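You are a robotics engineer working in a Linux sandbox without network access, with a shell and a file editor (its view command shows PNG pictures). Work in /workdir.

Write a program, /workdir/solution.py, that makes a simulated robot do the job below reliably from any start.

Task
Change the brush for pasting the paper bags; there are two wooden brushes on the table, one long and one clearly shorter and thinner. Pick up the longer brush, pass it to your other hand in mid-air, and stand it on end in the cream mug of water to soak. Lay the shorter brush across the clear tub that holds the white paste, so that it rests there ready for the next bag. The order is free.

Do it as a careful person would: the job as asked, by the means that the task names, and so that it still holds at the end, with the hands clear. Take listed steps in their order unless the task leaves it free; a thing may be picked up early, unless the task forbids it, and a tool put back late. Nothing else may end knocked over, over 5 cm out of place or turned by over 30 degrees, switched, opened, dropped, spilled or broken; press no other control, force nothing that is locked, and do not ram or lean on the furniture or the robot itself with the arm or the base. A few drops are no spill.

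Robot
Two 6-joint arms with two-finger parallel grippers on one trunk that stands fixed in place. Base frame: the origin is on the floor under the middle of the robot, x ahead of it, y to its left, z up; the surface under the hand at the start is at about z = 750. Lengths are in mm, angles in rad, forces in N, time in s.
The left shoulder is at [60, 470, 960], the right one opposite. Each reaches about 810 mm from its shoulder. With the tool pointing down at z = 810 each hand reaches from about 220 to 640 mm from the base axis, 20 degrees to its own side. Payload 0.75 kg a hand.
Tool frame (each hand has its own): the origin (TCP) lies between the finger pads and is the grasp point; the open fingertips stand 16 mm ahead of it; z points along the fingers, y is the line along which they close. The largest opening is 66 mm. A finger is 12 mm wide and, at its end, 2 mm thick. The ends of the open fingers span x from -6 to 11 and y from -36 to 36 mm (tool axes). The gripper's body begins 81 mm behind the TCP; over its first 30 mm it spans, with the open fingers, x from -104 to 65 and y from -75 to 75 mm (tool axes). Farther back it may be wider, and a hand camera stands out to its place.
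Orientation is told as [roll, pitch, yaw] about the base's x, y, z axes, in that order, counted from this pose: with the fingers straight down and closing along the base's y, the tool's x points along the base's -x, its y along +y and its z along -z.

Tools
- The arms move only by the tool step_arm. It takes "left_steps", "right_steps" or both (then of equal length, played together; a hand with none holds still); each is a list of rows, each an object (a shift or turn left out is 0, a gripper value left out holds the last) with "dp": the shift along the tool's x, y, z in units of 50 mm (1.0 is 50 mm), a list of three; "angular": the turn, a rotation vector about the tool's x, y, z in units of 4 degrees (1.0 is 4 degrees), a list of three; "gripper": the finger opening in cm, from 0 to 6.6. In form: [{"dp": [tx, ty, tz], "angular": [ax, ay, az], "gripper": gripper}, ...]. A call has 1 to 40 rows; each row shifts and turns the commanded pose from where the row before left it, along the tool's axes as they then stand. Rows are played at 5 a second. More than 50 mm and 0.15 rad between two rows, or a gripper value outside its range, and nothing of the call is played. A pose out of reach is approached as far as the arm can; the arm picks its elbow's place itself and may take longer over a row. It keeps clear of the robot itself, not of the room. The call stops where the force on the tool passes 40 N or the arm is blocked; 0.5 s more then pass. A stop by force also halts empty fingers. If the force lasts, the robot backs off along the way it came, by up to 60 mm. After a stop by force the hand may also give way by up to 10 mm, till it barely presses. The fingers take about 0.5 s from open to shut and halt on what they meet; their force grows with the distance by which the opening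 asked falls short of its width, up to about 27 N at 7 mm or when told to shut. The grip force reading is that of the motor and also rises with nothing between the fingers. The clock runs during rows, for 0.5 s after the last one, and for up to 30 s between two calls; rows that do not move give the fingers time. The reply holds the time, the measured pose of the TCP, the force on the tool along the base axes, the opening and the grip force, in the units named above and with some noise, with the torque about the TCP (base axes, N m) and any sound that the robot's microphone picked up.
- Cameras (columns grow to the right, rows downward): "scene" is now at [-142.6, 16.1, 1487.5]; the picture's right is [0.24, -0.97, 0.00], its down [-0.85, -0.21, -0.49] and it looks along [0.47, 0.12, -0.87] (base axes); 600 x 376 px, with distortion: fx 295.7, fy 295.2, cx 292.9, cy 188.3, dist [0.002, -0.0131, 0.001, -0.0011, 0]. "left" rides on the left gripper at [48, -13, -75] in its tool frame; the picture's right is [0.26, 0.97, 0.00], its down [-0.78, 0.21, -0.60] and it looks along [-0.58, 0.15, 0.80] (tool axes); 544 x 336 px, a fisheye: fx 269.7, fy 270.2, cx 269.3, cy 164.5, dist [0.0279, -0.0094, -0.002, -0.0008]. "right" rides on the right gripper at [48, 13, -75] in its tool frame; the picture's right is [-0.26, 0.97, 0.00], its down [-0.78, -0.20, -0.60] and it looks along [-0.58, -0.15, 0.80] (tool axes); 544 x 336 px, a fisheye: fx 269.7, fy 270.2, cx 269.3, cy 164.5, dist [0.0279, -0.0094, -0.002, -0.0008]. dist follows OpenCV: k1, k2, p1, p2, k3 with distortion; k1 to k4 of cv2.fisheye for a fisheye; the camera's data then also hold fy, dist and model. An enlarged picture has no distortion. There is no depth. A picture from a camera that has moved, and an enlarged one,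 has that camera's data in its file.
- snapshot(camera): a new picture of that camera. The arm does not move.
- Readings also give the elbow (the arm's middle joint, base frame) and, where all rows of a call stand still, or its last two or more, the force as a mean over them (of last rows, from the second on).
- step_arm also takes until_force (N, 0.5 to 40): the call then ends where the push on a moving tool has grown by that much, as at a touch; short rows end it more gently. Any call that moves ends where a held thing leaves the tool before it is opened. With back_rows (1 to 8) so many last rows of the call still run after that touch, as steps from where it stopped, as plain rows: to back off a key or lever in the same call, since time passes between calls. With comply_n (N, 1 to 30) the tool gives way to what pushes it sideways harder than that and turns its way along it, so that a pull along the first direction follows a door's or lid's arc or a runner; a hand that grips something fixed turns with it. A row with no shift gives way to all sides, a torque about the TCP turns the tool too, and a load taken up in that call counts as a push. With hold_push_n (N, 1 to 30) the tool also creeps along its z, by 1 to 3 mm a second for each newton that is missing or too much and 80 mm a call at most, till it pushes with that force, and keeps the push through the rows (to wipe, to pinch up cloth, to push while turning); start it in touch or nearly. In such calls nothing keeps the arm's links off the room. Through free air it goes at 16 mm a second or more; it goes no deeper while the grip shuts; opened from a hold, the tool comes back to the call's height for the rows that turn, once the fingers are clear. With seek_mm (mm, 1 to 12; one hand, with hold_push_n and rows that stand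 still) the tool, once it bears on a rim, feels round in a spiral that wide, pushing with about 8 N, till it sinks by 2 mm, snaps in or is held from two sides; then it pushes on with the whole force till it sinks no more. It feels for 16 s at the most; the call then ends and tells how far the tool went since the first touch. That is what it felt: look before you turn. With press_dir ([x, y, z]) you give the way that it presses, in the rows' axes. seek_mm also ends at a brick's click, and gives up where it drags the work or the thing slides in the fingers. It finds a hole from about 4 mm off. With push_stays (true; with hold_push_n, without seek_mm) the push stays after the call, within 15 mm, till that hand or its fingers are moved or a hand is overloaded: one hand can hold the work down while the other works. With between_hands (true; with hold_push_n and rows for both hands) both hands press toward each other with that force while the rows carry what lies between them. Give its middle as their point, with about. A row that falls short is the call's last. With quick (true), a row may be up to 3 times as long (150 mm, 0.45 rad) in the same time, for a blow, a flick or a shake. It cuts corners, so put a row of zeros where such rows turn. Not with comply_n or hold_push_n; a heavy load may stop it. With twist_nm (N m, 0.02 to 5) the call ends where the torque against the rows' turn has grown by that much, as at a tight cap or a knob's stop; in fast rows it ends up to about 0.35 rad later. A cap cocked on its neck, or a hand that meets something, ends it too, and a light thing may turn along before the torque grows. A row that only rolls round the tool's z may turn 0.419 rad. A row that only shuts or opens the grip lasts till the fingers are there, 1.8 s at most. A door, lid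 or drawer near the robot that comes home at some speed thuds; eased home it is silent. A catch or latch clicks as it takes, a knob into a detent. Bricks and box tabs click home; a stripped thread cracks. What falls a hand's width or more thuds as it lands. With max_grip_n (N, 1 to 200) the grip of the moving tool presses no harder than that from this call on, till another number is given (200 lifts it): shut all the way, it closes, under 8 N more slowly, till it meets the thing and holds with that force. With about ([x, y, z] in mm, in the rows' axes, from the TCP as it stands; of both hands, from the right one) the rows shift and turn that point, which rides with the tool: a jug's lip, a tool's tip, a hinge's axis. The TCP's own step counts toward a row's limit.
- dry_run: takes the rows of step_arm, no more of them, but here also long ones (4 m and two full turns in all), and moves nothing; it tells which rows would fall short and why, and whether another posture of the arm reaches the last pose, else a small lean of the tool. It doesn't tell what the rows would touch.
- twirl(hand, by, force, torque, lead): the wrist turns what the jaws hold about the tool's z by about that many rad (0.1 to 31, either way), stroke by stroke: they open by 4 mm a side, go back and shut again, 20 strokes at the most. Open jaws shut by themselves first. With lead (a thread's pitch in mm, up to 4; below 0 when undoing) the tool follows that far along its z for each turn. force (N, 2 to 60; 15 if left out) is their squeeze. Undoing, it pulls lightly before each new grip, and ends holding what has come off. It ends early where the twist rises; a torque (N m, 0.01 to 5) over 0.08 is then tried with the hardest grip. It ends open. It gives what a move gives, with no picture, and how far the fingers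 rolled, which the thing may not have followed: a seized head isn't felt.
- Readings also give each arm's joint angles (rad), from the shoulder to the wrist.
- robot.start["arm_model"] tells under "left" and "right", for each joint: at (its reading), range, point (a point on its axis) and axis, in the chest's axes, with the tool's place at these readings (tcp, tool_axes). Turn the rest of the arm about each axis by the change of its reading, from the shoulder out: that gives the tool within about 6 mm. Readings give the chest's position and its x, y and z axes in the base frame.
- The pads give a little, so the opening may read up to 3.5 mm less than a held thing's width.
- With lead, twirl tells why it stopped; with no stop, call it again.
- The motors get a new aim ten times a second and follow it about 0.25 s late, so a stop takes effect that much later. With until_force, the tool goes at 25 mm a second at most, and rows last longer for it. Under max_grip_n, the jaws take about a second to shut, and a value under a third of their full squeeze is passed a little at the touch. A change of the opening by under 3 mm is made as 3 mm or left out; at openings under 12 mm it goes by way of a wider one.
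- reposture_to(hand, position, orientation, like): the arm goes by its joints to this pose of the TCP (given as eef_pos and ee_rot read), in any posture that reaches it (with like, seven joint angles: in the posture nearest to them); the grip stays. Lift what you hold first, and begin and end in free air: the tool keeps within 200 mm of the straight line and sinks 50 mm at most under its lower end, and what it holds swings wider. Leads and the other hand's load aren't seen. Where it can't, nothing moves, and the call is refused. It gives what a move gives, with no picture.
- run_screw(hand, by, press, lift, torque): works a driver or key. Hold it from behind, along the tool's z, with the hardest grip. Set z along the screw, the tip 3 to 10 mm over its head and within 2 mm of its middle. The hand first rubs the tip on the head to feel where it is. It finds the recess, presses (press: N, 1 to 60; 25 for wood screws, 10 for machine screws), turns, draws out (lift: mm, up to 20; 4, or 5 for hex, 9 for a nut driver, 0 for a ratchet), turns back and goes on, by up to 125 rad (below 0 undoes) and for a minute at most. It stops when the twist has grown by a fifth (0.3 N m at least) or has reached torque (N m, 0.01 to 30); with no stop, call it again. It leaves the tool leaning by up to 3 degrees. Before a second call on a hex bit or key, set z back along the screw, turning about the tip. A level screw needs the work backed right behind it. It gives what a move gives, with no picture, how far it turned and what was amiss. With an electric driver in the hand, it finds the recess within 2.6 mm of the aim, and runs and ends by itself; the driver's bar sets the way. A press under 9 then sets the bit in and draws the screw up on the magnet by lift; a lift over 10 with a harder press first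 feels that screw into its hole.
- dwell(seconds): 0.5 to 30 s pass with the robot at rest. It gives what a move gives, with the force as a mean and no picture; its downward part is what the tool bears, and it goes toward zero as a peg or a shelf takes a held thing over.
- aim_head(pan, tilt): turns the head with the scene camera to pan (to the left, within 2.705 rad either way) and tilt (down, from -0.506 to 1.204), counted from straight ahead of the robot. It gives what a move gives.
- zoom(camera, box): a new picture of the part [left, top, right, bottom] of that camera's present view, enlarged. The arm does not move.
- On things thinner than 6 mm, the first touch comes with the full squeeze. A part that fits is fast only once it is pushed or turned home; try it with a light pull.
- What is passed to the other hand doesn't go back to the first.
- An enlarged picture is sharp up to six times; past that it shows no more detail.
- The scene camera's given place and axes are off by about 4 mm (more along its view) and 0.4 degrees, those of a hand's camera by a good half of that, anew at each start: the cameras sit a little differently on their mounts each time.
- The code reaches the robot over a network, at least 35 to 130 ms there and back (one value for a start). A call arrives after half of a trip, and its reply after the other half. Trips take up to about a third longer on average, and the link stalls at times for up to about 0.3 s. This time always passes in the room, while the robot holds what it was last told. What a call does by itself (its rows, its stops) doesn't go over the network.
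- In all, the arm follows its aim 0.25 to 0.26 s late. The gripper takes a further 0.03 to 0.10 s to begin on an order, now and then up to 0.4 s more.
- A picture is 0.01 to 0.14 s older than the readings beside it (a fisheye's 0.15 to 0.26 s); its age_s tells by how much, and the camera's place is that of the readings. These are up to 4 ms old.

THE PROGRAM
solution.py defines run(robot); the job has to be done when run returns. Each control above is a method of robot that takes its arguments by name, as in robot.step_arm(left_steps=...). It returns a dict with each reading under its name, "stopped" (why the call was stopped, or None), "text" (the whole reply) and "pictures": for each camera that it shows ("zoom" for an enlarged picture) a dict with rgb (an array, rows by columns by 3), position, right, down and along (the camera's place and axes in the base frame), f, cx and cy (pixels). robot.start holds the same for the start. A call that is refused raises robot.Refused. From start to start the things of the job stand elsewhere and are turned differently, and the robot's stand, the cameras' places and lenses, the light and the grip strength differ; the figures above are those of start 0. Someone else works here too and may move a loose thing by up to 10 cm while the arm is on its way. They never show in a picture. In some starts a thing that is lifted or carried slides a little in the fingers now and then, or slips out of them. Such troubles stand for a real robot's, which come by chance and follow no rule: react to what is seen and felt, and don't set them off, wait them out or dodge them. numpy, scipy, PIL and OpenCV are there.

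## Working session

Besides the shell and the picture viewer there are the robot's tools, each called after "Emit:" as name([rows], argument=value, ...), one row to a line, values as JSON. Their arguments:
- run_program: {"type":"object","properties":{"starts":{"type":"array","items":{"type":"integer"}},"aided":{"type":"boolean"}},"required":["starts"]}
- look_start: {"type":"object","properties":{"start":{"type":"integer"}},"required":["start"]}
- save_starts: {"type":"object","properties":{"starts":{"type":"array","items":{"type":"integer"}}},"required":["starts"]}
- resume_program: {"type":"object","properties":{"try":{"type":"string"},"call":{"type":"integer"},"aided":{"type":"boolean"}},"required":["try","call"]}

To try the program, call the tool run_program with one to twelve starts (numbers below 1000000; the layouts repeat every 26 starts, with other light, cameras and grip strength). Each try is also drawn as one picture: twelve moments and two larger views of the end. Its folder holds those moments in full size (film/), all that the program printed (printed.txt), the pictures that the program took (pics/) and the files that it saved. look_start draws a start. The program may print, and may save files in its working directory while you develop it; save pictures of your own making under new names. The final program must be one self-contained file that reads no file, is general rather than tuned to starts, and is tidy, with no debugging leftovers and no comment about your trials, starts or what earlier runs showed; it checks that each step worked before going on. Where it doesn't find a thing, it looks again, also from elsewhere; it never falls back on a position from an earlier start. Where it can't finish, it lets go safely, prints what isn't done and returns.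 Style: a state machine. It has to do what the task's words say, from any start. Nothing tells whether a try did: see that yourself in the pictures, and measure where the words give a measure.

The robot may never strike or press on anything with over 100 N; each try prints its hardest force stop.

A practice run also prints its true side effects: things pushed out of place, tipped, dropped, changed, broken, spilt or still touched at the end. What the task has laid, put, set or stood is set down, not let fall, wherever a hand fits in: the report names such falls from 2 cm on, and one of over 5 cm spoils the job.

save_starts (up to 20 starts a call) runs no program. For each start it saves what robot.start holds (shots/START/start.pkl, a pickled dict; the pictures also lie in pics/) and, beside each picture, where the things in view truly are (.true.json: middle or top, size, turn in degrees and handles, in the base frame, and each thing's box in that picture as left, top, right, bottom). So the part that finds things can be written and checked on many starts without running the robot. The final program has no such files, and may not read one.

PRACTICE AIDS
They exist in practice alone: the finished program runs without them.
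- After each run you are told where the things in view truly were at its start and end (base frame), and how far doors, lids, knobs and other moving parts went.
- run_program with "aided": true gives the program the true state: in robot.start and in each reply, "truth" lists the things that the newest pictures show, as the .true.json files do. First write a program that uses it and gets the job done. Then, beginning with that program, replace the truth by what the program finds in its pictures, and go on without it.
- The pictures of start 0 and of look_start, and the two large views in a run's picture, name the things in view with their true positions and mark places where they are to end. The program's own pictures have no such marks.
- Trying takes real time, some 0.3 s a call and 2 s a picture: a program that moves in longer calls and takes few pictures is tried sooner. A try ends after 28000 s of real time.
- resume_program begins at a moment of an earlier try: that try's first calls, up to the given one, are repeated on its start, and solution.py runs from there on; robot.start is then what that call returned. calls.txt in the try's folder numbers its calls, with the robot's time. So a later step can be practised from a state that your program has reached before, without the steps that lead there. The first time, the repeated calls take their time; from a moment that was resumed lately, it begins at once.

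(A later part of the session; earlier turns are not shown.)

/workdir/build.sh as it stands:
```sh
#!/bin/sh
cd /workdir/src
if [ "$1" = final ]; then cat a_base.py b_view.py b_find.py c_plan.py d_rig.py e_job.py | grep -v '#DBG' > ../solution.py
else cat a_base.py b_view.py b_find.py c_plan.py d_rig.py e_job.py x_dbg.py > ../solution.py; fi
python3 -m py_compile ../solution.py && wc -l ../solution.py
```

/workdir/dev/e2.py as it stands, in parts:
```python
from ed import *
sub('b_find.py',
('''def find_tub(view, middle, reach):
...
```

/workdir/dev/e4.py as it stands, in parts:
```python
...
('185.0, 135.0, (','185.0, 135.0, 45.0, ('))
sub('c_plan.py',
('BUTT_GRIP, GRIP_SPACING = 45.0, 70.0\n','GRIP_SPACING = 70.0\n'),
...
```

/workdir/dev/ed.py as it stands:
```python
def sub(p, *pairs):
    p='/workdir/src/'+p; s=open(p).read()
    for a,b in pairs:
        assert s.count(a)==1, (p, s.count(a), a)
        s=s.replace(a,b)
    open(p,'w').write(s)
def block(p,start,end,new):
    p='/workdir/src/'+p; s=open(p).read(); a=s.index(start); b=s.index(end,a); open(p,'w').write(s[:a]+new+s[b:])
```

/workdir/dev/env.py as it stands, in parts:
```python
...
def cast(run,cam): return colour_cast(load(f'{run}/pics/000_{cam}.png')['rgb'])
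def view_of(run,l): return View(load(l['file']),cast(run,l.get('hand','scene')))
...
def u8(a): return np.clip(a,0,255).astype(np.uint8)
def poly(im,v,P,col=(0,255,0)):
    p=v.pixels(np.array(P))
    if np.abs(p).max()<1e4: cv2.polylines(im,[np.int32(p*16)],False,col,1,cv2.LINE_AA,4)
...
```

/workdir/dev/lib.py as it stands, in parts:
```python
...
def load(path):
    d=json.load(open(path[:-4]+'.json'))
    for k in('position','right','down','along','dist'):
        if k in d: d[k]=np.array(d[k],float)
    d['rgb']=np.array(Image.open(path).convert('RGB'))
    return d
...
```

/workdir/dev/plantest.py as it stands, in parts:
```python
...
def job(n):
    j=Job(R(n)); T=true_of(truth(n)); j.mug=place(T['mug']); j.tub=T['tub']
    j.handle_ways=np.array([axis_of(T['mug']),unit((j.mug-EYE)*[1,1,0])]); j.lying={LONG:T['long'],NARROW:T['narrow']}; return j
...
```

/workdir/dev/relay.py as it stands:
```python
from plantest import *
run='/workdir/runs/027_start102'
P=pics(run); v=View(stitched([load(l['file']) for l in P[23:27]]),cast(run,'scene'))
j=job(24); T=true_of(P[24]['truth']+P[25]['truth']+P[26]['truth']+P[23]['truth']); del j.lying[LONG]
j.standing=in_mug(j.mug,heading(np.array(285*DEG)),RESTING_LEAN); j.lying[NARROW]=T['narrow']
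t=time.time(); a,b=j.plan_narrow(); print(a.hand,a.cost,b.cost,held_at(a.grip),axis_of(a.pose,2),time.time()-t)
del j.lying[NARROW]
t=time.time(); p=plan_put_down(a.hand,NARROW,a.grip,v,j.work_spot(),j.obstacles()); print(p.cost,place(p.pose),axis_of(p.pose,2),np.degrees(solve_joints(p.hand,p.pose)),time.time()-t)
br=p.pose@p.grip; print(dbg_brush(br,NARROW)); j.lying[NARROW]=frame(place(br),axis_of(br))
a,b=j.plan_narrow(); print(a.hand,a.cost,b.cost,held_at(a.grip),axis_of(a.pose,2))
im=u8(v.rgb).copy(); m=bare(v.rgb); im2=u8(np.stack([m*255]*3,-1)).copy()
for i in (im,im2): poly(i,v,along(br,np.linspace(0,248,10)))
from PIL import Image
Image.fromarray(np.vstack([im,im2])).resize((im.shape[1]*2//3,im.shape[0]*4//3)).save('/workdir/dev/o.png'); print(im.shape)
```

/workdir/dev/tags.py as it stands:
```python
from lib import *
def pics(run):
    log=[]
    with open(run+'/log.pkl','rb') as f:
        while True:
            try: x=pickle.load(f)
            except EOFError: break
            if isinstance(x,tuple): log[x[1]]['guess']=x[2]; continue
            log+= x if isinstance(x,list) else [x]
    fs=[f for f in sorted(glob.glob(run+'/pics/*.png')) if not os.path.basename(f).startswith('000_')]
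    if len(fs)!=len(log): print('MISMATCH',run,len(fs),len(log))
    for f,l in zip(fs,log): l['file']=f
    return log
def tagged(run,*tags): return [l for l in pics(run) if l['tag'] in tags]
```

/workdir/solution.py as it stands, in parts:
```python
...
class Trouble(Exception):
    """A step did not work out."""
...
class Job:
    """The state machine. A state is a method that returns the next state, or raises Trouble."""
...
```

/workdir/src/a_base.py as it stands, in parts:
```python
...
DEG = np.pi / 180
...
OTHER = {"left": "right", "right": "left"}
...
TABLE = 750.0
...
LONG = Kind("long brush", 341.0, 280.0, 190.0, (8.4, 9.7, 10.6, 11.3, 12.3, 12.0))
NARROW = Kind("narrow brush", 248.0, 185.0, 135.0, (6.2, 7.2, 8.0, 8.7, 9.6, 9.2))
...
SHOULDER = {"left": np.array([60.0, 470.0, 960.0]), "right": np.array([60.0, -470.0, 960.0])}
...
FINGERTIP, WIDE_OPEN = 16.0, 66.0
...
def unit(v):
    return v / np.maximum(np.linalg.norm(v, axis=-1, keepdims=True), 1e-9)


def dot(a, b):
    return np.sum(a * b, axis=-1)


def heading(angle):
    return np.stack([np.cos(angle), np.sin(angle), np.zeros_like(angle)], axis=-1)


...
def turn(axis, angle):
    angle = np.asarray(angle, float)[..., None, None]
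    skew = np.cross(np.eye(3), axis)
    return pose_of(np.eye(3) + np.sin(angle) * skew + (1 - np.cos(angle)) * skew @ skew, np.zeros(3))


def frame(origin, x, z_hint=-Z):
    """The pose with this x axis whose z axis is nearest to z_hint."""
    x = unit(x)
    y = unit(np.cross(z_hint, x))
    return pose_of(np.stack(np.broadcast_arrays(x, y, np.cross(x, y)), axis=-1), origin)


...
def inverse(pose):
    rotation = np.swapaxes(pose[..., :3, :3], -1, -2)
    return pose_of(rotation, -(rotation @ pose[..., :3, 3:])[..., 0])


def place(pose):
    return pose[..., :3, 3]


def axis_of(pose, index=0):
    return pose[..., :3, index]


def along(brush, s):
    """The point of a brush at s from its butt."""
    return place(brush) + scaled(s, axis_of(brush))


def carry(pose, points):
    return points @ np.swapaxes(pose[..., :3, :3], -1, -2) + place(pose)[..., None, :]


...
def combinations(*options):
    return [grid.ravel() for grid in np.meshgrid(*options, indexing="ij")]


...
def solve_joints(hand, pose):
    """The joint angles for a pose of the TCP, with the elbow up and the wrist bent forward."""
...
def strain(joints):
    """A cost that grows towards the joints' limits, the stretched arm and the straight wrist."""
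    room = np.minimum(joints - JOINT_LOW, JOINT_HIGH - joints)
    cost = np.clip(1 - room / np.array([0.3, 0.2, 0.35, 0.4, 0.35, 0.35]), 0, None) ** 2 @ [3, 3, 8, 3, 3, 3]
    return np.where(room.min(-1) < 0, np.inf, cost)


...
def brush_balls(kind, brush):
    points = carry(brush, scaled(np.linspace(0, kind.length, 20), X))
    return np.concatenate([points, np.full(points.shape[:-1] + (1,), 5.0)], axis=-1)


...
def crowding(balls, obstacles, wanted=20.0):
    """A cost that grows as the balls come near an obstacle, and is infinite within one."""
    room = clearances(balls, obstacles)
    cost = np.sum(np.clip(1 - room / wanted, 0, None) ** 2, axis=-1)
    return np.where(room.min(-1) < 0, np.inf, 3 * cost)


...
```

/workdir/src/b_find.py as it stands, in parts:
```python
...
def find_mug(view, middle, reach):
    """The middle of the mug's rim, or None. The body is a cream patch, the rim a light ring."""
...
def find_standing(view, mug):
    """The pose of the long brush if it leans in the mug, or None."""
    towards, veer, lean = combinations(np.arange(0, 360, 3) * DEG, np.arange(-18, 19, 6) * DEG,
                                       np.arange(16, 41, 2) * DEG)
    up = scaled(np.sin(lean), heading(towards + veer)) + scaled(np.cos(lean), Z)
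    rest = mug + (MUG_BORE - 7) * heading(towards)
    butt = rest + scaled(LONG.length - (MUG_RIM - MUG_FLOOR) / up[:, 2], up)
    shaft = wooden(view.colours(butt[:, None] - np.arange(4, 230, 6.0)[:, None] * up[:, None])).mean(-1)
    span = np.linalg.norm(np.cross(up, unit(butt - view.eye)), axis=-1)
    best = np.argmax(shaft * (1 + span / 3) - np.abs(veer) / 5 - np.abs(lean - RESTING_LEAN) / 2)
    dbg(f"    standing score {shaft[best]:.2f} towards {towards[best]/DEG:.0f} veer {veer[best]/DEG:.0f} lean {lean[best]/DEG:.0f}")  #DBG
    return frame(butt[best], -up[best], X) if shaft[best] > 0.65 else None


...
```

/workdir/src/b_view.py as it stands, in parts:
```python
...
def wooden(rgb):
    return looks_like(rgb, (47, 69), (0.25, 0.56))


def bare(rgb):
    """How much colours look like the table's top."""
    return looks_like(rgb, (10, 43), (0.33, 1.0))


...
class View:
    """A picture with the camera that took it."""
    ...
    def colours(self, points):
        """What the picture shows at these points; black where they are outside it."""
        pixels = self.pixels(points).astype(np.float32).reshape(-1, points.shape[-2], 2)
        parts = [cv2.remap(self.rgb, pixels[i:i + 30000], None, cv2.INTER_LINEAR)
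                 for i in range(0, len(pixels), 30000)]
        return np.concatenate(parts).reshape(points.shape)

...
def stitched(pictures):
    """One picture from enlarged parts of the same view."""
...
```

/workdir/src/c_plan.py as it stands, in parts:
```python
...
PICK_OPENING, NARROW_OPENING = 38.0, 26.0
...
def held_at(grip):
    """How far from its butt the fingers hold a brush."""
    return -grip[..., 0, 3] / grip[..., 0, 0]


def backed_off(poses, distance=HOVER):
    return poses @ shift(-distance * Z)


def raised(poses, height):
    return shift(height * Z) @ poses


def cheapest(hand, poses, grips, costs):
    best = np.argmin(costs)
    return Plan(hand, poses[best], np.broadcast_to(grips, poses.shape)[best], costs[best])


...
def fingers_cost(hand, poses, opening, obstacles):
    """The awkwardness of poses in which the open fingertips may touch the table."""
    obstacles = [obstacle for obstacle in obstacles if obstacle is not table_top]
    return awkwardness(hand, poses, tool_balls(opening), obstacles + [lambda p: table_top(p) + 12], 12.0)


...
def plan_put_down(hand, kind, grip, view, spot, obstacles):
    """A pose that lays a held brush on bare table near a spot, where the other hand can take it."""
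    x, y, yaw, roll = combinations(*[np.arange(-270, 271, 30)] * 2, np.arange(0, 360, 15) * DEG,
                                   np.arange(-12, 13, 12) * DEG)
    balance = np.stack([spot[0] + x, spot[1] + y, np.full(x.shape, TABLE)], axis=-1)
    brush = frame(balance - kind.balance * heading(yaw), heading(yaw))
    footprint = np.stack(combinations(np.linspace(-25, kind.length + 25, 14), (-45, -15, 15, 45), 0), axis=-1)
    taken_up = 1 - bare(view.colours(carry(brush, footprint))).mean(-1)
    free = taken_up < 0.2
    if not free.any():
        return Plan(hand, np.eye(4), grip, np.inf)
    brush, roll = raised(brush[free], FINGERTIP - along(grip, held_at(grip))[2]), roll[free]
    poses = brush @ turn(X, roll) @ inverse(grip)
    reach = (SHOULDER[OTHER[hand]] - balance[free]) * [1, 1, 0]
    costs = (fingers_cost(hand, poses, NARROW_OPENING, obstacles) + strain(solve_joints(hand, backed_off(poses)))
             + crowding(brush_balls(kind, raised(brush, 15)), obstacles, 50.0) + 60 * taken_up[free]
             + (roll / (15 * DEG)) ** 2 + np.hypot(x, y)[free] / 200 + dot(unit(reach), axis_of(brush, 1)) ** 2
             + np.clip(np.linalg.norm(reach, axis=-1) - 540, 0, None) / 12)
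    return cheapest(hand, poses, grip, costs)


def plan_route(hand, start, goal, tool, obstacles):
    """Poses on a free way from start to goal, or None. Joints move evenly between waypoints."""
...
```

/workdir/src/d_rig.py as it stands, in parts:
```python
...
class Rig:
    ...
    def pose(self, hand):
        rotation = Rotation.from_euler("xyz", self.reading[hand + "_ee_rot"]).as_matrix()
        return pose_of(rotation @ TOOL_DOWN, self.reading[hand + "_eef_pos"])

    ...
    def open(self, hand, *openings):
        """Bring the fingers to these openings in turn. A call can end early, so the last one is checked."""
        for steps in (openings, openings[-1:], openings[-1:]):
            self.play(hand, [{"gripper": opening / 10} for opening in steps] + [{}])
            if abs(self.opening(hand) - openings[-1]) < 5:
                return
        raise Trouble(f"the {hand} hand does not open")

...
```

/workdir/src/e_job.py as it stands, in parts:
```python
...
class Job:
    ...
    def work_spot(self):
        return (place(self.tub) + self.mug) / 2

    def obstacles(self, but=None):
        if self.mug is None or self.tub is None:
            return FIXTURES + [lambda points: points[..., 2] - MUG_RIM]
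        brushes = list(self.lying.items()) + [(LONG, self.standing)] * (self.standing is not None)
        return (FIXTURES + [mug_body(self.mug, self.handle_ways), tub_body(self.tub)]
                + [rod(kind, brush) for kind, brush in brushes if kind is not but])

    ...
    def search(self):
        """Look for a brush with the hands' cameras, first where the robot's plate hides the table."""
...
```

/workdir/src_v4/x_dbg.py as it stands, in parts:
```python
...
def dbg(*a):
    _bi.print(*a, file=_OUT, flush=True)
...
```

```bash
cd /workdir && ./build.sh && cat > dev/audit.py <<'E'
import re,glob,sys,numpy as np
sh=[];st=[];hm=[];ms=[]
f=lambda s:np.array([float(x) for x in s.replace(',',' ').split()])
for r in sorted(glob.glob('/workdir/runs/0*_*')):
    if int(r.split('/')[-1][:3])<int(sys.argv[1]): continue
    try: L=open(r+'/dbg.txt').read().split('\n')
    except: continue
    n=r.split('/')[-1]; state=''; hs=[]
    for l in L:
        if l.startswith('STATE'): state=l.split()[1]; hs=[]
        m=re.search(r'mug share (\S+) ring (\S+)',l)
        if m: sh.append((float(m[1]),float(m[2]),n,state))
        m=re.search(r'standing score (\S+)',l)
        if m: st.append((float(m[1]),n))
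        m=re.search(r'handle (\d) (\w+) brush.*misfit (\S+)',l)
        if m: hs.append((float(m[3]),m[1],m[2]))
        m=re.search(r'measure .*misfit (\S+)',l)
        if m: ms.append((float(m[1]),n,state))
        m=re.match(r'  (long|narrow) mid\[(.*?)\] yaw(\S+) .*TRUE \[(.*?)\] yaw(\S+)',l)
        if m:
            e=np.linalg.norm(f(m[2])-f(m[4])); dy=(float(m[3])-float(m[5])+180)%360-180
            if e>24 or abs(dy)>15: print(n,state,l[:140])
            c=sorted(h for h in hs if h[2]==m[1])
            if c: hm.append((c[0][0],min([h[0] for h in hs if h[1]==c[0][1] and h!=c[0]],default=99)-c[0][0],n,m[1]))
        if re.match(r'  (long|narrow) None',l) and state in('survey','search') and hs is not None and 'foot7' in l: print(n,state,l[:100])
print('share',sorted(sh)[:5]); print('ring',sorted(sh,key=lambda x:x[1])[:5])
print('standing',sorted(x for x in st if 0.3<x[0]<0.9))
print('misfit',sorted(hm)[-6:]); print('flipmargin',sorted(hm,key=lambda x:x[1])[:6]); print('measure',sorted(ms)[-10:],len(ms))
E
python3 dev/audit.py 21
```

```text
1639 ../solution.py
021_start19 survey   narrow None TRUE [216.0, -20.0, 755.0] yaw-78.0 el1 foot749.0
021_start19 survey   narrow None TRUE [216.0, -20.0, 755.0] yaw-78.0 el1 foot749.0
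021_start19 survey   narrow None TRUE [201.0, 43.0, 755.0] yaw-78.0 el1 foot748.0
021_start19 survey   narrow None TRUE [201.0, 43.0, 755.0] yaw-78.0 el1 foot748.0
021_start19 survey   narrow None TRUE [201.0, 43.0, 755.0] yaw-78.0 el1 foot748.0
021_start19 survey   narrow None TRUE [201.0, 43.0, 755.0] yaw-78.0 el1 foot748.0
021_start19 survey   narrow None TRUE [201.0, 43.0, 755.0] yaw-78.0 el1 foot748.0
023_start19 survey   narrow None TRUE [216.0, -20.0, 755.0] yaw-78.0 el1 foot749.0
023_start19 survey   narrow None TRUE [216.0, -20.0, 755.0] yaw-78.0 el1 foot749.0
023_start45 survey   narrow None TRUE [216.0, -20.0, 755.0] yaw-78.0 el1 foot749.0
023_start45 survey   narrow None TRUE [216.0, -20.0, 755.0] yaw-78.0 el1 foot749.0
024_start61 survey   long mid[ 221.  -308.1  910.2] yaw-33.0 el-64.0 TRUE [295.0, -406.0, 898.0] yaw113.0 el55 foot754.0
024_start61 survey   long mid[ 220.9 -308.1  910.2] yaw-33.0 el-64.0 TRUE [295.0, -406.0, 898.0] yaw113.0 el55 foot754.0
025_start71 survey   narrow None TRUE [216.0, -20.0, 755.0] yaw-78.0 el1 foot749.0
025_start71 survey   narrow None TRUE [216.0, -20.0, 755.0] yaw-78.0 el1 foot749.0
026_start59 survey   long mid[ 511.9 -289.7  898.4] yaw93.0 el-56.0 TRUE [534.0, -317.0, 905.0] yaw108.0 el43 foot784.0
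026_start59 survey   narrow None TRUE [320.0, -27.0, 755.0] yaw-63.0 el1 foot749.0
026_start59 search   long mid[ 511.9 -289.7  898.4] yaw93.0 el-56.0 TRUE [534.0, -317.0, 905.0] yaw108.0 el43 foot784.0
026_start59 survey   long mid[ 511.9 -289.7  898.4] yaw93.0 el-56.0 TRUE [534.0, -317.0, 905.0] yaw108.0 el43 foot784.0
027_start87 survey   long mid[ 217.2 -315.9  910.2] yaw-33.0 el-64.0 TRUE [294.0, -407.0, 898.0] yaw112.0 el55 foot754.0
027_start87 survey   long mid[ 217.3 -316.   910.2] yaw-33.0 el-64.0 TRUE [294.0, -407.0, 898.0] yaw112.0 el55 foot754.0
027_start97 survey   narrow None TRUE [216.0, -20.0, 755.0] yaw-78.0 el1 foot749.0
027_start97 survey   narrow None TRUE [216.0, -20.0, 755.0] yaw-78.0 el1 foot749.0
028_start154 survey   long mid[680.1 173.5 759.8] yaw65.1 el1.6 TRUE [614.0, 163.0, 811.0] yaw64.0 el1 foot805.0
share [(0.82, 0.94, '025_start52', 'stand_long'), (0.83, 0.93, '027_start78', 'survey'), (0.83, 0.94, '023_start19', 'stand_long'), (0.83, 0.97, '025_start71', 'stand_long'), (0.84, 0.93, '024_start54', 'stand_long')]
ring [(0.91, 0.88, '021_start42', 'stand_long'), (0.92, 0.9, '024_start70', 'stand_long'), (0.94, 0.9, '024_start70', 'stand_long'), (0.85, 0.9, '025_start52', 'survey'), (0.89, 0.9, '027_start52', 'survey')]
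standing []
misfit [(19.5, 25.799999999999997, '027_start97', 'long'), (19.6, 13.699999999999996, '025_start52', 'long'), (19.8, 29.400000000000002, '023_start45', 'long'), (19.9, 15.5, '027_start52', 'long'), (20.0, 15.0, '024_start52', 'long'), (21.7, 11.7, '027_start78', 'long')]
flipmargin [(21.7, 11.7, '027_start78', 'long'), (19.6, 13.699999999999996, '025_start52', 'long'), (20.0, 15.0, '024_start52', 'long'), (19.9, 15.5, '027_start52', 'long'), (14.2, 22.000000000000004, '028_start81', 'narrow'), (14.8, 22.3, '024_start55', 'narrow')]
measure [(41.7, '026_start58', 'pass_on'), (41.7, '026_start64', 'pass_on'), (42.1, '028_start180', 'lay_narrow'), (43.0, '023_start50', 'lay_narrow'), (43.7, '024_start61', 'pick_long'), (44.1, '024_start61', 'pick_long'), (46.0, '025_start44', 'pass_on'), (46.3, '025_start96', 'pass_on'), (61.6, '024_start70', 'pass_on'), (68.7, '024_start70', 'pass_on')] 842
```

```bash
cd /workdir/dev && grep -n "standing\|held mid" ../runs/027_start87/dbg.txt | cut -c1-140; cat > st.py <<'E'
from env import *
from PIL import Image
S=pickle.load(open('surveys.pkl','rb'))
run,files,T,held=[s for s in S if '027_start87' in s[0]][1]
v=View(stitched([load(f) for f in files]),cast(run,'scene'))
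mug=find_mug(v,place(T['mug']),100); b=find_standing(v,mug)
im=u8(v.rgb).copy(); poly(im,v,along(b,np.linspace(0,341,10)))
Image.fromarray(im).save('o.png')
E
python3 st.py
```

```text
10:    standing score 0.00 towards 117 veer 0 lean 34
42:  held mid[ 390.5 -171.6  930. ] yaw-4.0 el-0.5 TRUE [396.0, -172.0, 928.0] yaw-3.0 el3 foot914.0
71:  held mid[ 329.8 -365.4 1070.3] yaw170.1 el-70.5 TRUE [328.0, -364.0, 1066.0] yaw170.0 el69 foot903.0
81:  held mid[ 328.6 -359.2 1029.4] yaw170.1 el-68.9 TRUE [327.0, -358.0, 1026.0] yaw170.0 el68 foot863.0
91:  held mid[ 312.7 -354.1  919.5] yaw169.1 el-69.2 TRUE [312.0, -352.0, 917.0] yaw169.0 el67 foot755.0
104:    standing score 1.00 towards 147 veer 0 lean 26
139:  held mid[ 412.3 -186.6  908.1] yaw-31.1 el0.4 TRUE [416.0, -187.0, 906.0] yaw-31.0 el0 foot900.0
148:  held mid[ 401.9 -180.5  814.7] yaw-35.5 el-3.4 TRUE [408.0, -183.0, 811.0] yaw-36.0 el1 foot804.0
159:    standing score 1.00 towards 147 veer 0 lean 26
    mug share 0.86 ring 0.95
    standing score 1.00 towards 147 veer 0 lean 26
```

View /workdir/dev/o.png

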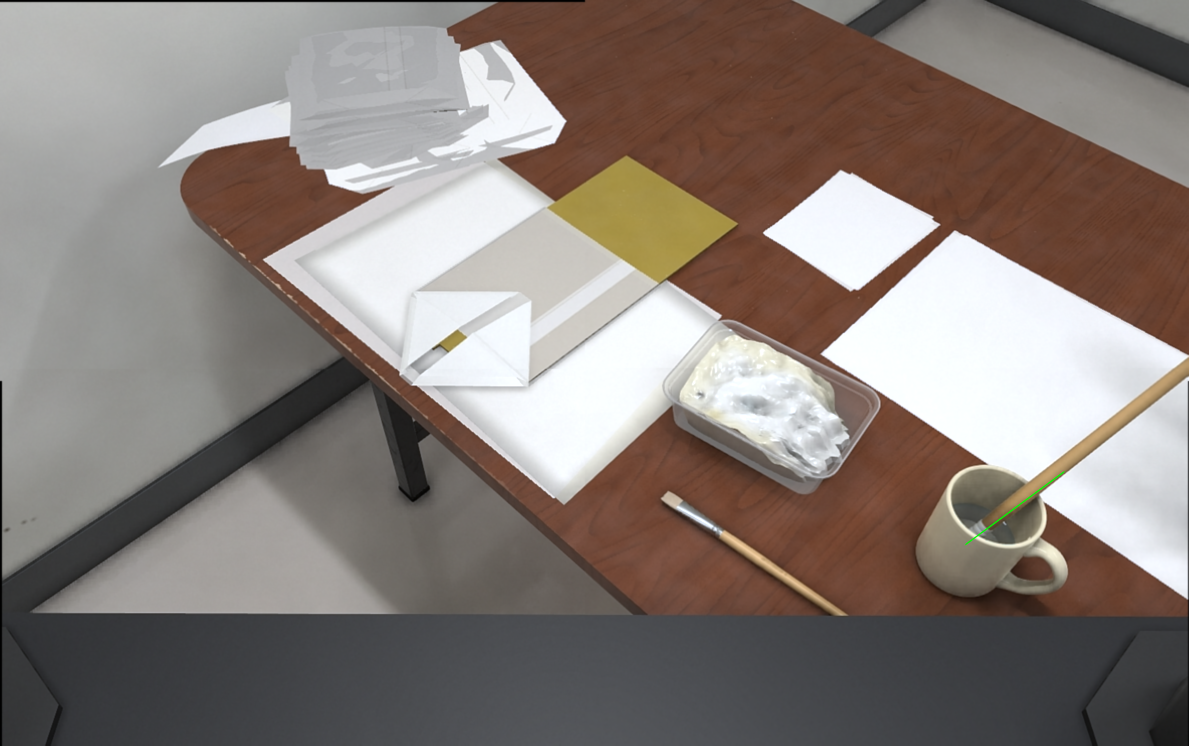

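```bash
cd /workdir/dev && python3 - <<'E'
from ed import *
sub('b_find.py',("""    shaft = wooden(view.colours(butt[:, None] - np.arange(4, 230, 6.0)[:, None] * up[:, None])).mean(-1)
""","""    rgb = view.colours(butt[:, None] - np.arange(4, 230, 6.0)[:, None] * up[:, None])
    shaft = wooden(rgb).mean(-1) / np.maximum(rgb.any(-1).mean(-1), 0.4)  # it may reach out of the picture
"""))
E
cat > stall.py <<'E'
from env import *
from multiprocessing import Pool
LAST=[]
def dbg(*a): LAST.append(' '.join(map(str,a)))
import env; env.dbg=dbg
def one(s):
    run,files,T,held=s
    if held or 'long' not in T or 'mug' not in T: return None
    v=View(stitched([load(f) for f in files]),cast(run,'scene'))
    mug=find_mug(v,place(T['mug']),60)
    if mug is None: return None
    b=find_standing(v,mug); c=along(T['long'],170.5)
    return files[0][14:],c[2]>880,None if b is None else np.linalg.norm(along(b,170.5)-c),float(LAST[-1].split()[2])
if __name__=='__main__':
    S=pickle.load(open('surveys.pkl','rb'))
    with Pool(2) as P: R=[r for r in P.map(one,S) if r]
    A=[r for r in R if r[1]]; B=[r for r in R if not r[1]]
    print(len(A),len(B)); print(sorted(A,key=lambda r:r[3])[:4]); print(sorted(A,key=lambda r:-(r[2] or 999))[:8]); print(sorted(B,key=lambda r:-r[3])[:5])
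E
OMP_NUM_THREADS=1 python3 stall.py
```

```text
179 79
[('010_start0/pics/069_zoom.png', np.True_, np.float64(5.416589517841849), 0.99), ('010_start0/pics/098_zoom.png', np.True_, np.float64(5.415992142153388), 0.99), ('020_start42/pics/076_zoom.png', np.True_, np.float64(11.59481493367909), 0.99), ('020_start42/pics/110_zoom.png', np.True_, np.float64(11.597538169276953), 0.99)]
[('026_start59/pics/112_zoom.png', np.True_, np.float64(35.79837684619812), 1.0), ('026_start59/pics/048_zoom.png', np.True_, np.float64(35.76676053408843), 1.0), ('028_start180/pics/086_zoom.png', np.True_, np.float64(16.022533543211576), 1.0), ('028_start180/pics/130_zoom.png', np.True_, np.float64(15.917151220852693), 1.0), ('028_start154/pics/110_zoom.png', np.True_, np.float64(15.568064213643337), 1.0), ('028_start154/pics/074_zoom.png', np.True_, np.float64(15.477296677588875), 1.0), ('028_start128/pics/071_zoom.png', np.True_, np.float64(15.242691728012895), 1.0), ('028_start128/pics/085_zoom.png', np.True_, np.float64(15.237168596947345), 1.0)]
[('027_start52/pics/005_zoom.png', np.False_, None, 0.08), ('024_start52/pics/005_zoom.png', np.False_, None, 0.07), ('025_start52/pics/005_zoom.png', np.False_, None, 0.06), ('010_start0/pics/005_zoom.png', np.False_, None, 0.03), ('027_start87/pics/004_zoom.png', np.False_, None, 0.03)]
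```

```bash
cd /workdir && ./build.sh && cat >> solution.py <<'E'

MOST_FAILURES = 1
_sl, _ln = Job.stand_long, Job.lay_narrow
def stand_long(self):
    if int(self.robot.start['left_eef_pos'][0] * 10) % 2: raise Trouble('hook')
    return _sl(self)
def lay_narrow(self): raise Trouble('hook')
Job.stand_long, Job.lay_narrow = stand_long, lay_narrow
E
```

```text
1640 ../solution.py
```

Emit:
run_program(starts=[104,107,113,123], aided=true)

```text
start 104: the program ran to its end; ended at 93 s after 47 calls; force stops 0; side effects: none; picture: runs/029_start104/film.png
truly, at the start (base frame, mm): paste brush middle [414.0, 63.0, 811.0], turned 64.0 degrees; mug middle [391.0, -166.0, 797.0], turned -89.0 degrees; narrow brush middle [264.0, -56.0, 755.0], turned -118.0 degrees; paste tub middle [429.0, 64.0, 778.0], turned -81.0 degrees; bone folder middle [442.0, -289.0, 753.0], turned -18.0 degrees; starch paste middle [424.0, 77.0, 769.0]; half-made paper bag middle [368.0, 358.0, 754.0]; card mat middle [375.0, 362.0, 750.0], its own corners [[238.0, 591.0, 750.0], [226.0, 138.0, 750.0], [509.0, 151.0, 750.0], [525.0, 568.0, 750.0]], 100% lying open; paper sheet under the former middle [366.0, 392.0, 751.0], its own corners [[213.0, 618.0, 750.0], [224.0, 149.0, 751.0], [519.0, 189.0, 751.0], [508.0, 610.0, 750.0]], 100% lying open; cardboard former middle [453.0, 359.0, 753.0], turned -90.0 degrees
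truly, at the end (base frame, mm): paste brush middle [302.0, -109.0, 759.0], turned -90.0 degrees; mug middle [391.0, -166.0, 797.0], turned -89.0 degrees; narrow brush middle [264.0, -57.0, 755.0], turned -117.0 degrees; paste tub middle [428.0, 64.0, 778.0], turned -81.0 degrees; paper sheet under the former middle [366.0, 392.0, 751.0], its own corners [[213.0, 618.0, 750.0], [224.0, 149.0, 751.0], [519.0, 189.0, 751.0], [508.0, 610.0, 750.0]], 100% lying open; half-made paper bag middle [368.0, 358.0, 754.0]; card mat middle [375.0, 362.0, 750.0], its own corners [[238.0, 591.0, 750.0], [226.0, 138.0, 750.0], [509.0, 151.0, 750.0], [525.0, 568.0, 750.0]], 100% lying open; cardboard former middle [453.0, 359.0, 753.0], turned -90.0 degrees; bone folder middle [442.0, -289.0, 753.0], turned -18.0 degrees; paper bag middle [475.0, 711.0, 752.0]; paper bag middle [500.0, 750.0, 782.0]; paper bag middle [478.0, 758.0, 775.0]; paper bag middle [479.0, 753.0, 771.0]; paper bag middle [478.0, 750.0, 768.0]; paper bag middle [492.0, 755.0, 778.0]; paper bag middle [473.0, 749.0, 764.0]
stand_long: hook
Not done: the long brush is not seen standing in the mug; the narrow brush is not seen lying across the tub

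start 107: the program ran to its end; ended at 146 s after 81 calls; force stops 0; side effects: none; picture: runs/029_start107/film.png
truly, at the start (base frame, mm): paste brush middle [264.0, 338.0, 811.0], turned 109.0 degrees; mug middle [412.0, 158.0, 797.0], turned -135.0 degrees; narrow brush middle [239.0, 183.0, 755.0], turned 138.0 degrees; paste tub middle [282.0, 349.0, 778.0], turned -35.0 degrees; starch paste middle [273.0, 355.0, 769.0]; cardboard former middle [67.0, 574.0, 753.0], turned -45.0 degrees; card mat middle [9.0, 521.0, 750.0], its own corners [[-249.0, 586.0, 750.0], [63.0, 258.0, 750.0], [253.0, 467.0, 750.0], [-30.0, 773.0, 750.0]], 100% lying open; paper sheet under the former middle [-18.0, 536.0, 751.0], its own corners [[-286.0, 587.0, 750.0], [53.0, 264.0, 751.0], [233.0, 501.0, 751.0], [-72.0, 791.0, 750.0]], 100% lying open; small paper sheet middle [395.0, 639.0, 751.0], its own corners [[292.0, 634.0, 751.0], [379.0, 537.0, 751.0], [498.0, 644.0, 751.0], [411.0, 741.0, 751.0]], 100% lying open; small paper sheet middle [395.0, 642.0, 751.0], its own corners [[293.0, 630.0, 751.0], [386.0, 539.0, 751.0], [498.0, 653.0, 751.0], [405.0, 744.0, 751.0]], 100% lying open; small paper sheet middle [395.0, 644.0, 751.0], its own corners [[293.0, 632.0, 751.0], [386.0, 542.0, 751.0], [497.0, 657.0, 751.0], [404.0, 747.0, 751.0]], 100% lying open; small paper sheet middle [402.0, 641.0, 750.0], its own corners [[299.0, 634.0, 750.0], [388.0, 539.0, 750.0], [505.0, 648.0, 750.0], [416.0, 744.0, 750.0]], 100% lying open; small paper sheet middle [398.0, 647.0, 750.0], its own corners [[296.0, 631.0, 750.0], [393.0, 544.0, 750.0], [500.0, 663.0, 750.0], [403.0, 750.0, 750.0]], 100% lying open; spare blank middle [574.0, 393.0, 751.0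], its own corners [[331.0, 446.0, 751.0], [631.0, 152.0, 751.0], [817.0, 341.0, 751.0], [517.0, 635.0, 751.0]], 100% lying open; spare blank middle [578.0, 397.0, 751.0], its own corners [[334.0, 447.0, 751.0], [637.0, 156.0, 751.0], [821.0, 346.0, 751.0], [519.0, 638.0, 751.0]], 100% lying open; spare blank middle [576.0, 387.0, 751.0], its own corners [[335.0, 445.0, 751.0], [628.0, 145.0, 751.0], [818.0, 330.0, 751.0], [524.0, 630.0, 751.0]], 100% lying open
truly, at the end (base frame, mm): paste brush middle [463.0, 120.0, 898.0], turned 129.0 degrees; mug middle [411.0, 159.0, 797.0], turned -136.0 degrees; narrow brush middle [369.0, 68.0, 755.0], turned 139.0 degrees; paste tub middle [282.0, 349.0, 778.0], turned -35.0 degrees; starch paste middle [273.0, 355.0, 769.0]; small paper sheet middle [395.0, 639.0, 751.0], its own corners [[292.0, 634.0, 751.0], [379.0, 537.0, 751.0], [498.0, 644.0, 751.0], [411.0, 741.0, 751.0]], 100% lying open; small paper sheet middle [395.0, 642.0, 751.0], its own corners [[293.0, 630.0, 751.0], [386.0, 539.0, 751.0], [498.0, 653.0, 751.0], [405.0, 744.0, 751.0]], 100% lying open; small paper sheet middle [402.0, 641.0, 750.0], its own corners [[299.0, 634.0, 750.0], [388.0, 539.0, 750.0], [505.0, 648.0, 750.0], [416.0, 744.0, 750.0]], 100% lying open; small paper sheet middle [395.0, 644.0, 751.0], its own corners [[293.0, 632.0, 751.0], [386.0, 542.0, 751.0], [497.0, 657.0, 751.0], [404.0, 747.0, 751.0]], 100% lying open; small paper sheet middle [398.0, 647.0, 750.0], its own corners [[296.0, 631.0, 750.0], [393.0, 544.0, 750.0], [500.0, 663.0, 750.0], [403.0, 750.0, 750.0]], 100% lying open; spare blank middle [574.0, 393.0, 751.0], its own corners [[331.0, 446.0, 751.0], [631.0, 152.0, 751.0], [817.0, 341.0, 751.0], [517.0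, 635.0, 751.0]], 100% lying open; spare blank middle [578.0, 397.0, 751.0], its own corners [[334.0, 447.0, 751.0], [637.0, 156.0, 751.0], [821.0, 346.0, 751.0], [519.0, 638.0, 751.0]], 100% lying open; spare blank middle [576.0, 387.0, 751.0], its own corners [[335.0, 445.0, 751.0], [628.0, 145.0, 751.0], [818.0, 330.0, 751.0], [524.0, 630.0, 751.0]], 100% lying open; spare blank middle [579.0, 388.0, 750.0], its own corners [[338.0, 448.0, 750.0], [628.0, 144.0, 750.0], [820.0, 327.0, 751.0], [530.0, 631.0, 750.0]], 100% lying open; spare blank middle [580.0, 386.0, 752.0], its own corners [[339.0, 446.0, 752.0], [630.0, 142.0, 752.0], [821.0, 326.0, 752.0], [530.0, 629.0, 752.0]], 100% lying open; spare blank middle [585.0, 387.0, 750.0], its own corners [[341.0, 436.0, 750.0], [646.0, 147.0, 750.0], [829.0, 339.0, 750.0], [524.0, 628.0, 750.0]], 100% lying open
lay_narrow: hook
Not done: the narrow brush is not seen lying across the tub

start 113: the program ran to its end; ended at 66 s after 42 calls; force stops 0; side effects: brush is still touched; picture: runs/029_start113/film.png
truly, at the start (base frame, mm): paste brush middle [408.0, -178.0, 811.0], turned 19.0 degrees; mug middle [258.0, -360.0, 797.0], turned -135.0 degrees; narrow brush middle [257.0, -181.0, 755.0], turned 50.0 degrees; paste tub middle [419.0, -187.0, 778.0], turned -126.0 degrees; spare blank middle [456.0, -509.0, 752.0], its own corners [[516.0, -268.0, 752.0], [213.0, -559.0, 752.0], [397.0, -750.0, 752.0], [700.0, -459.0, 752.0]], 100% lying open; spare blank middle [458.0, -505.0, 751.0], its own corners [[516.0, -264.0, 751.0], [215.0, -557.0, 751.0], [400.0, -747.0, 751.0], [701.0, -454.0, 751.0]], 100% lying open; spare blank middle [458.0, -508.0, 750.0], its own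 corners [[519.0, -267.0, 750.0], [215.0, -557.0, 750.0], [398.0, -749.0, 751.0], [702.0, -459.0, 750.0]], 100% lying open; spare blank middle [458.0, -514.0, 750.0], its own corners [[506.0, -271.0, 750.0], [217.0, -575.0, 750.0], [410.0, -758.0, 750.0], [699.0, -453.0, 750.0]], 100% lying open; spare blank middle [464.0, -503.0, 751.0], its own corners [[516.0, -261.0, 751.0], [223.0, -561.0, 751.0], [412.0, -746.0, 751.0], [706.0, -446.0, 751.0]], 100% lying open; spare blank middle [468.0, -507.0, 751.0], its own corners [[518.0, -264.0, 751.0], [226.0, -566.0, 751.0], [417.0, -750.0, 751.0], [709.0, -448.0, 751.0]], 100% lying open; bone folder middle [179.0, -446.0, 753.0], turned -63.0 degrees
truly, at the end (base frame, mm): paste brush middle [382.0, -468.0, 1079.0], turned 5.0 degrees; mug middle [258.0, -360.0, 797.0], turned -135.0 degrees; narrow brush middle [257.0, -181.0, 755.0], turned 50.0 degrees; paste tub middle [419.0, -187.0, 778.0], turned -126.0 degrees; spare blank middle [456.0, -509.0, 752.0], its own corners [[516.0, -268.0, 752.0], [213.0, -559.0, 752.0], [397.0, -750.0, 752.0], [700.0, -459.0, 752.0]], 100% lying open; spare blank middle [458.0, -505.0, 751.0], its own corners [[516.0, -264.0, 751.0], [215.0, -557.0, 751.0], [400.0, -747.0, 751.0], [701.0, -454.0, 751.0]], 100% lying open; spare blank middle [458.0, -508.0, 750.0], its own corners [[519.0, -267.0, 750.0], [215.0, -557.0, 750.0], [398.0, -749.0, 751.0], [702.0, -459.0, 750.0]], 100% lying open; spare blank middle [458.0, -514.0, 750.0], its own corners [[506.0, -271.0, 750.0], [217.0, -575.0, 750.0], [410.0, -758.0, 750.0], [699.0, -453.0, 750.0]], 100% lying open; spare blank middle [464.0, -503.0, 751.0], its own corners [[516.0, -261.0, 751.0], [223.0, -561.0, 751.0],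 [412.0, -746.0, 751.0], [706.0, -446.0, 751.0]], 100% lying open; spare blank middle [468.0, -507.0, 751.0], its own corners [[518.0, -264.0, 751.0], [226.0, -566.0, 751.0], [417.0, -750.0, 751.0], [709.0, -448.0, 751.0]], 100% lying open; bone folder middle [179.0, -446.0, 753.0], turned -63.0 degrees; starch paste middle [425.0, -175.0, 769.0]
stand_long: hook
give_up: there is no free place for the long brush
Not done: the long brush is not seen standing in the mug; the narrow brush is not seen lying across the tub

start 123: the program ran to its end; ended at 162 s after 97 calls; force stops 0; side effects: none; picture: runs/029_start123/film.png
truly, at the start (base frame, mm): paste brush middle [364.0, 163.0, 811.0], turned 64.0 degrees; mug middle [379.0, -80.0, 797.0], turned -177.0 degrees; narrow brush middle [216.0, -20.0, 755.0], turned -78.0 degrees; paste tub middle [379.0, 164.0, 778.0], turned -81.0 degrees; starch paste middle [374.0, 177.0, 769.0]; bone folder middle [392.0, -189.0, 753.0], turned -18.0 degrees; half-made paper bag middle [318.0, 458.0, 754.0]; card mat middle [325.0, 462.0, 750.0], its own corners [[188.0, 691.0, 750.0], [176.0, 238.0, 750.0], [459.0, 251.0, 750.0], [475.0, 668.0, 750.0]], 100% lying open; cardboard former middle [403.0, 459.0, 753.0], turned -90.0 degrees
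truly, at the end (base frame, mm): paste brush middle [443.0, -126.0, 904.0], turned 129.0 degrees; mug middle [379.0, -80.0, 797.0], turned -177.0 degrees; narrow brush middle [265.0, 6.0, 755.0], turned -85.0 degrees; paste tub middle [379.0, 164.0, 778.0], turned -81.0 degrees; half-made paper bag middle [318.0, 458.0, 754.0]; card mat middle [325.0, 462.0, 750.0], its own corners [[188.0, 691.0, 750.0], [176.0, 238.0, 750.0], [459.0, 251.0, 750.0], [475.0, 668.0, 750.0]], 100% lying open; paper sheet under the former middle [316.0, 492.0, 751.0], its own corners [[163.0, 718.0, 750.0], [174.0, 249.0, 751.0], [469.0, 289.0, 751.0], [458.0, 710.0, 750.0]], 100% lying open; cardboard former middle [403.0, 459.0, 753.0], turned -90.0 degrees; starch paste middle [374.0, 177.0, 769.0]; bone folder middle [392.0, -189.0, 753.0], turned -18.0 degrees
lay_narrow: hook
Not done: the narrow brush is not seen lying across the tub
```

```bash
cd /workdir/dev && python3 - <<'E'
from ed import *
sub('c_plan.py',("""    footprint = np.stack(combinations(np.linspace(-25, kind.length + 25, 14), (-45, -15, 15, 45), 0), axis=-1)
    taken_up = 1 - bare(view.colours(carry(brush, footprint))).mean(-1)
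    free = taken_up < 0.2
""","""    s, t, z = combinations(np.linspace(-25, kind.length + 25, 14), (-45, -15, 15, 45), 0)
    taken_up = 1 - bare(view.colours(carry(brush, np.stack([s, t, z], axis=-1))))
    free = taken_up[:, (np.abs(s - kind.balance) < 50) & (np.abs(t) < 20)].mean(-1) < 0.2
"""),("60 * taken_up[free]\n","60 * taken_up[free].mean(-1)\n"))
E
cat > pd.py <<'E'
from plantest import *
from PIL import Image
ims=[]
for st,n in((113,9),(104,0),(107,3),(123,19)):
    run=f'/workdir/runs/029_start{st}'
    l=tagged(run,'give_up')[0]; v=view_of(run,l); (hand,(name,grip)),=l['held'].items(); kind=LONG if 'long' in name else NARROW
    j=job(n); del j.lying[LONG]
    if kind is NARROW: del j.lying[NARROW]
    t=time.time(); p=plan_put_down(hand,kind,grip,v,j.work_spot(),j.obstacles()); print(st,hand,name,p.cost,place(p.pose),time.time()-t)
    im=u8(v.rgb).copy(); poly(im,v,along(p.pose@grip,np.linspace(0,kind.length,10))); ims.append(cv2.resize(im,(600,376)))
Image.fromarray(np.vstack([np.hstack(ims[:2]),np.hstack(ims[2:])])).save('o.png')
E
python3 pd.py; python3 relay.py; python3 pd.py >/dev/null
```

```text
113 right long brush 28.49001144617667 [285.2 -62.2 766. ] 0.5376551151275635
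104 left long brush 5.227152110081822 [319.8 -33.2 766. ] 0.5676085948944092
107 left narrow brush 11.751095877287808 [330.1  64.4 765.7] 0.3913588523864746
123 left narrow brush 2.3649776019144912 [268.5   9.4 766. ] 0.3990669250488281
right 1.5625 11.0 135.0 [ 0.2  0.2 -1. ] 0.4859044551849365
7.9861227333275835 [431.1  39.8 765.4] [ 0.2  0.3 -0.9] [ 54.2  58.3  53.6  -0.9  49.  -37. ] 0.5550587177276611
mid[433.3  31.7 755. ] yaw90.0 el-0.0
left 1.2965472625670198 6.795213396180249 145.0 [ 0.1 -0.  -1. ]
(749, 1196, 3)
```

View /workdir/dev/o.png

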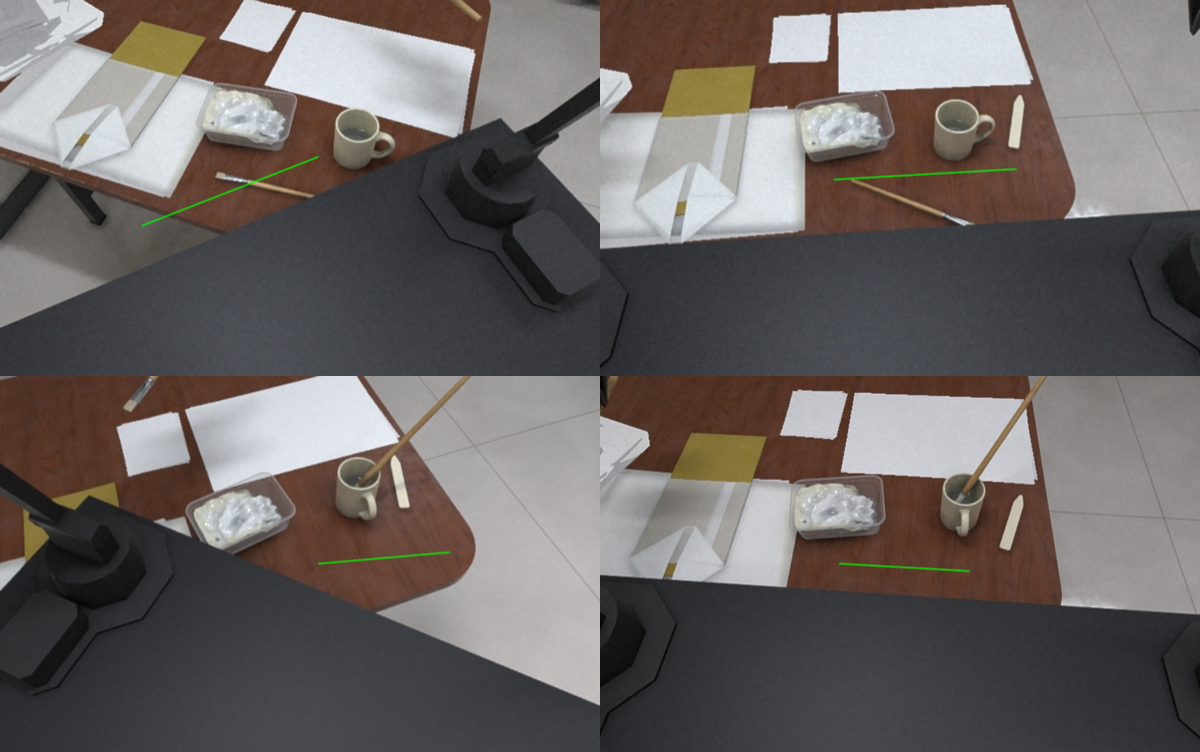

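```bash
cd /workdir/dev && python3 - <<'E'
from ed import *
block('c_plan.py','def plan_put_down(','def plan_route(','''def plan_put_down(hand, kind, grip, view, spot, obstacles):
    """A pose that lays a held brush on bare table near a spot; the narrow one within the other hand's reach."""
    x, y, yaw, roll = combinations(*[np.arange(-300, 301, 30)] * 2, np.arange(0, 360, 15) * DEG,
                                   np.arange(-12, 13, 12) * DEG)
    balance = np.stack([spot[0] + x, spot[1] + y, np.full(x.shape, TABLE)], axis=-1)
    brush = frame(balance - kind.balance * heading(yaw), heading(yaw))
    s, t, z = combinations(np.linspace(-25, kind.length + 25, 14), (-45, -15, 15, 45), 0)
    taken_up = 1 - bare(view.colours(carry(brush, np.stack([s, t, z], axis=-1))))
    costs = 60 * taken_up.mean(-1) + (roll / (15 * DEG)) ** 2 + np.hypot(x, y) / 200
    if kind is NARROW:
        reach = (SHOULDER[OTHER[hand]] - balance) * [1, 1, 0]
        costs += np.clip(np.linalg.norm(reach, axis=-1) - 540, 0, None) / 12 + dot(unit(reach), axis_of(brush, 1)) ** 2
    poses = raised(brush, FINGERTIP - along(grip, held_at(grip))[2]) @ turn(X, roll) @ inverse(grip)
    borne = taken_up[:, (np.abs(s - kind.balance) < 50) & (np.abs(t) < 20)].mean(-1) < 0.2
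    costs[borne] += (fingers_cost(hand, poses[borne], NARROW_OPENING, obstacles)
                     + strain(solve_joints(hand, backed_off(poses[borne])))
                     + crowding(brush_balls(kind, raised(brush[borne], 8)), obstacles, 50.0))
    return cheapest(hand, poses, grip, np.where(borne, costs, np.inf))


''')
E
python3 relay.py; python3 pd.py
```

```text
right 1.5625 11.0 135.0 [ 0.2  0.2 -1. ] 0.6757838726043701
9.166922733327585 [431.1  39.8 765.4] [ 0.2  0.3 -0.9] [ 54.2  58.3  53.6  -0.9  49.  -37. ] 0.7754669189453125
mid[433.3  31.7 755. ] yaw90.0 el-0.0
left 1.2965472625670198 6.795213396180249 145.0 [ 0.1 -0.  -1. ]
(749, 1196, 3)
113 right long brush 18.19124269615974 [ 619.4 -616.   766.2] 0.7703456878662109
104 left long brush 17.77892071327421 [309.1 -66.  766.2] 0.6336255073547363
107 left narrow brush 12.873071354508287 [330.1  64.4 765.7] 0.5903429985046387
123 left narrow brush 3.441213831150821 [268.5   9.4 766. ] 0.704247236251831
```

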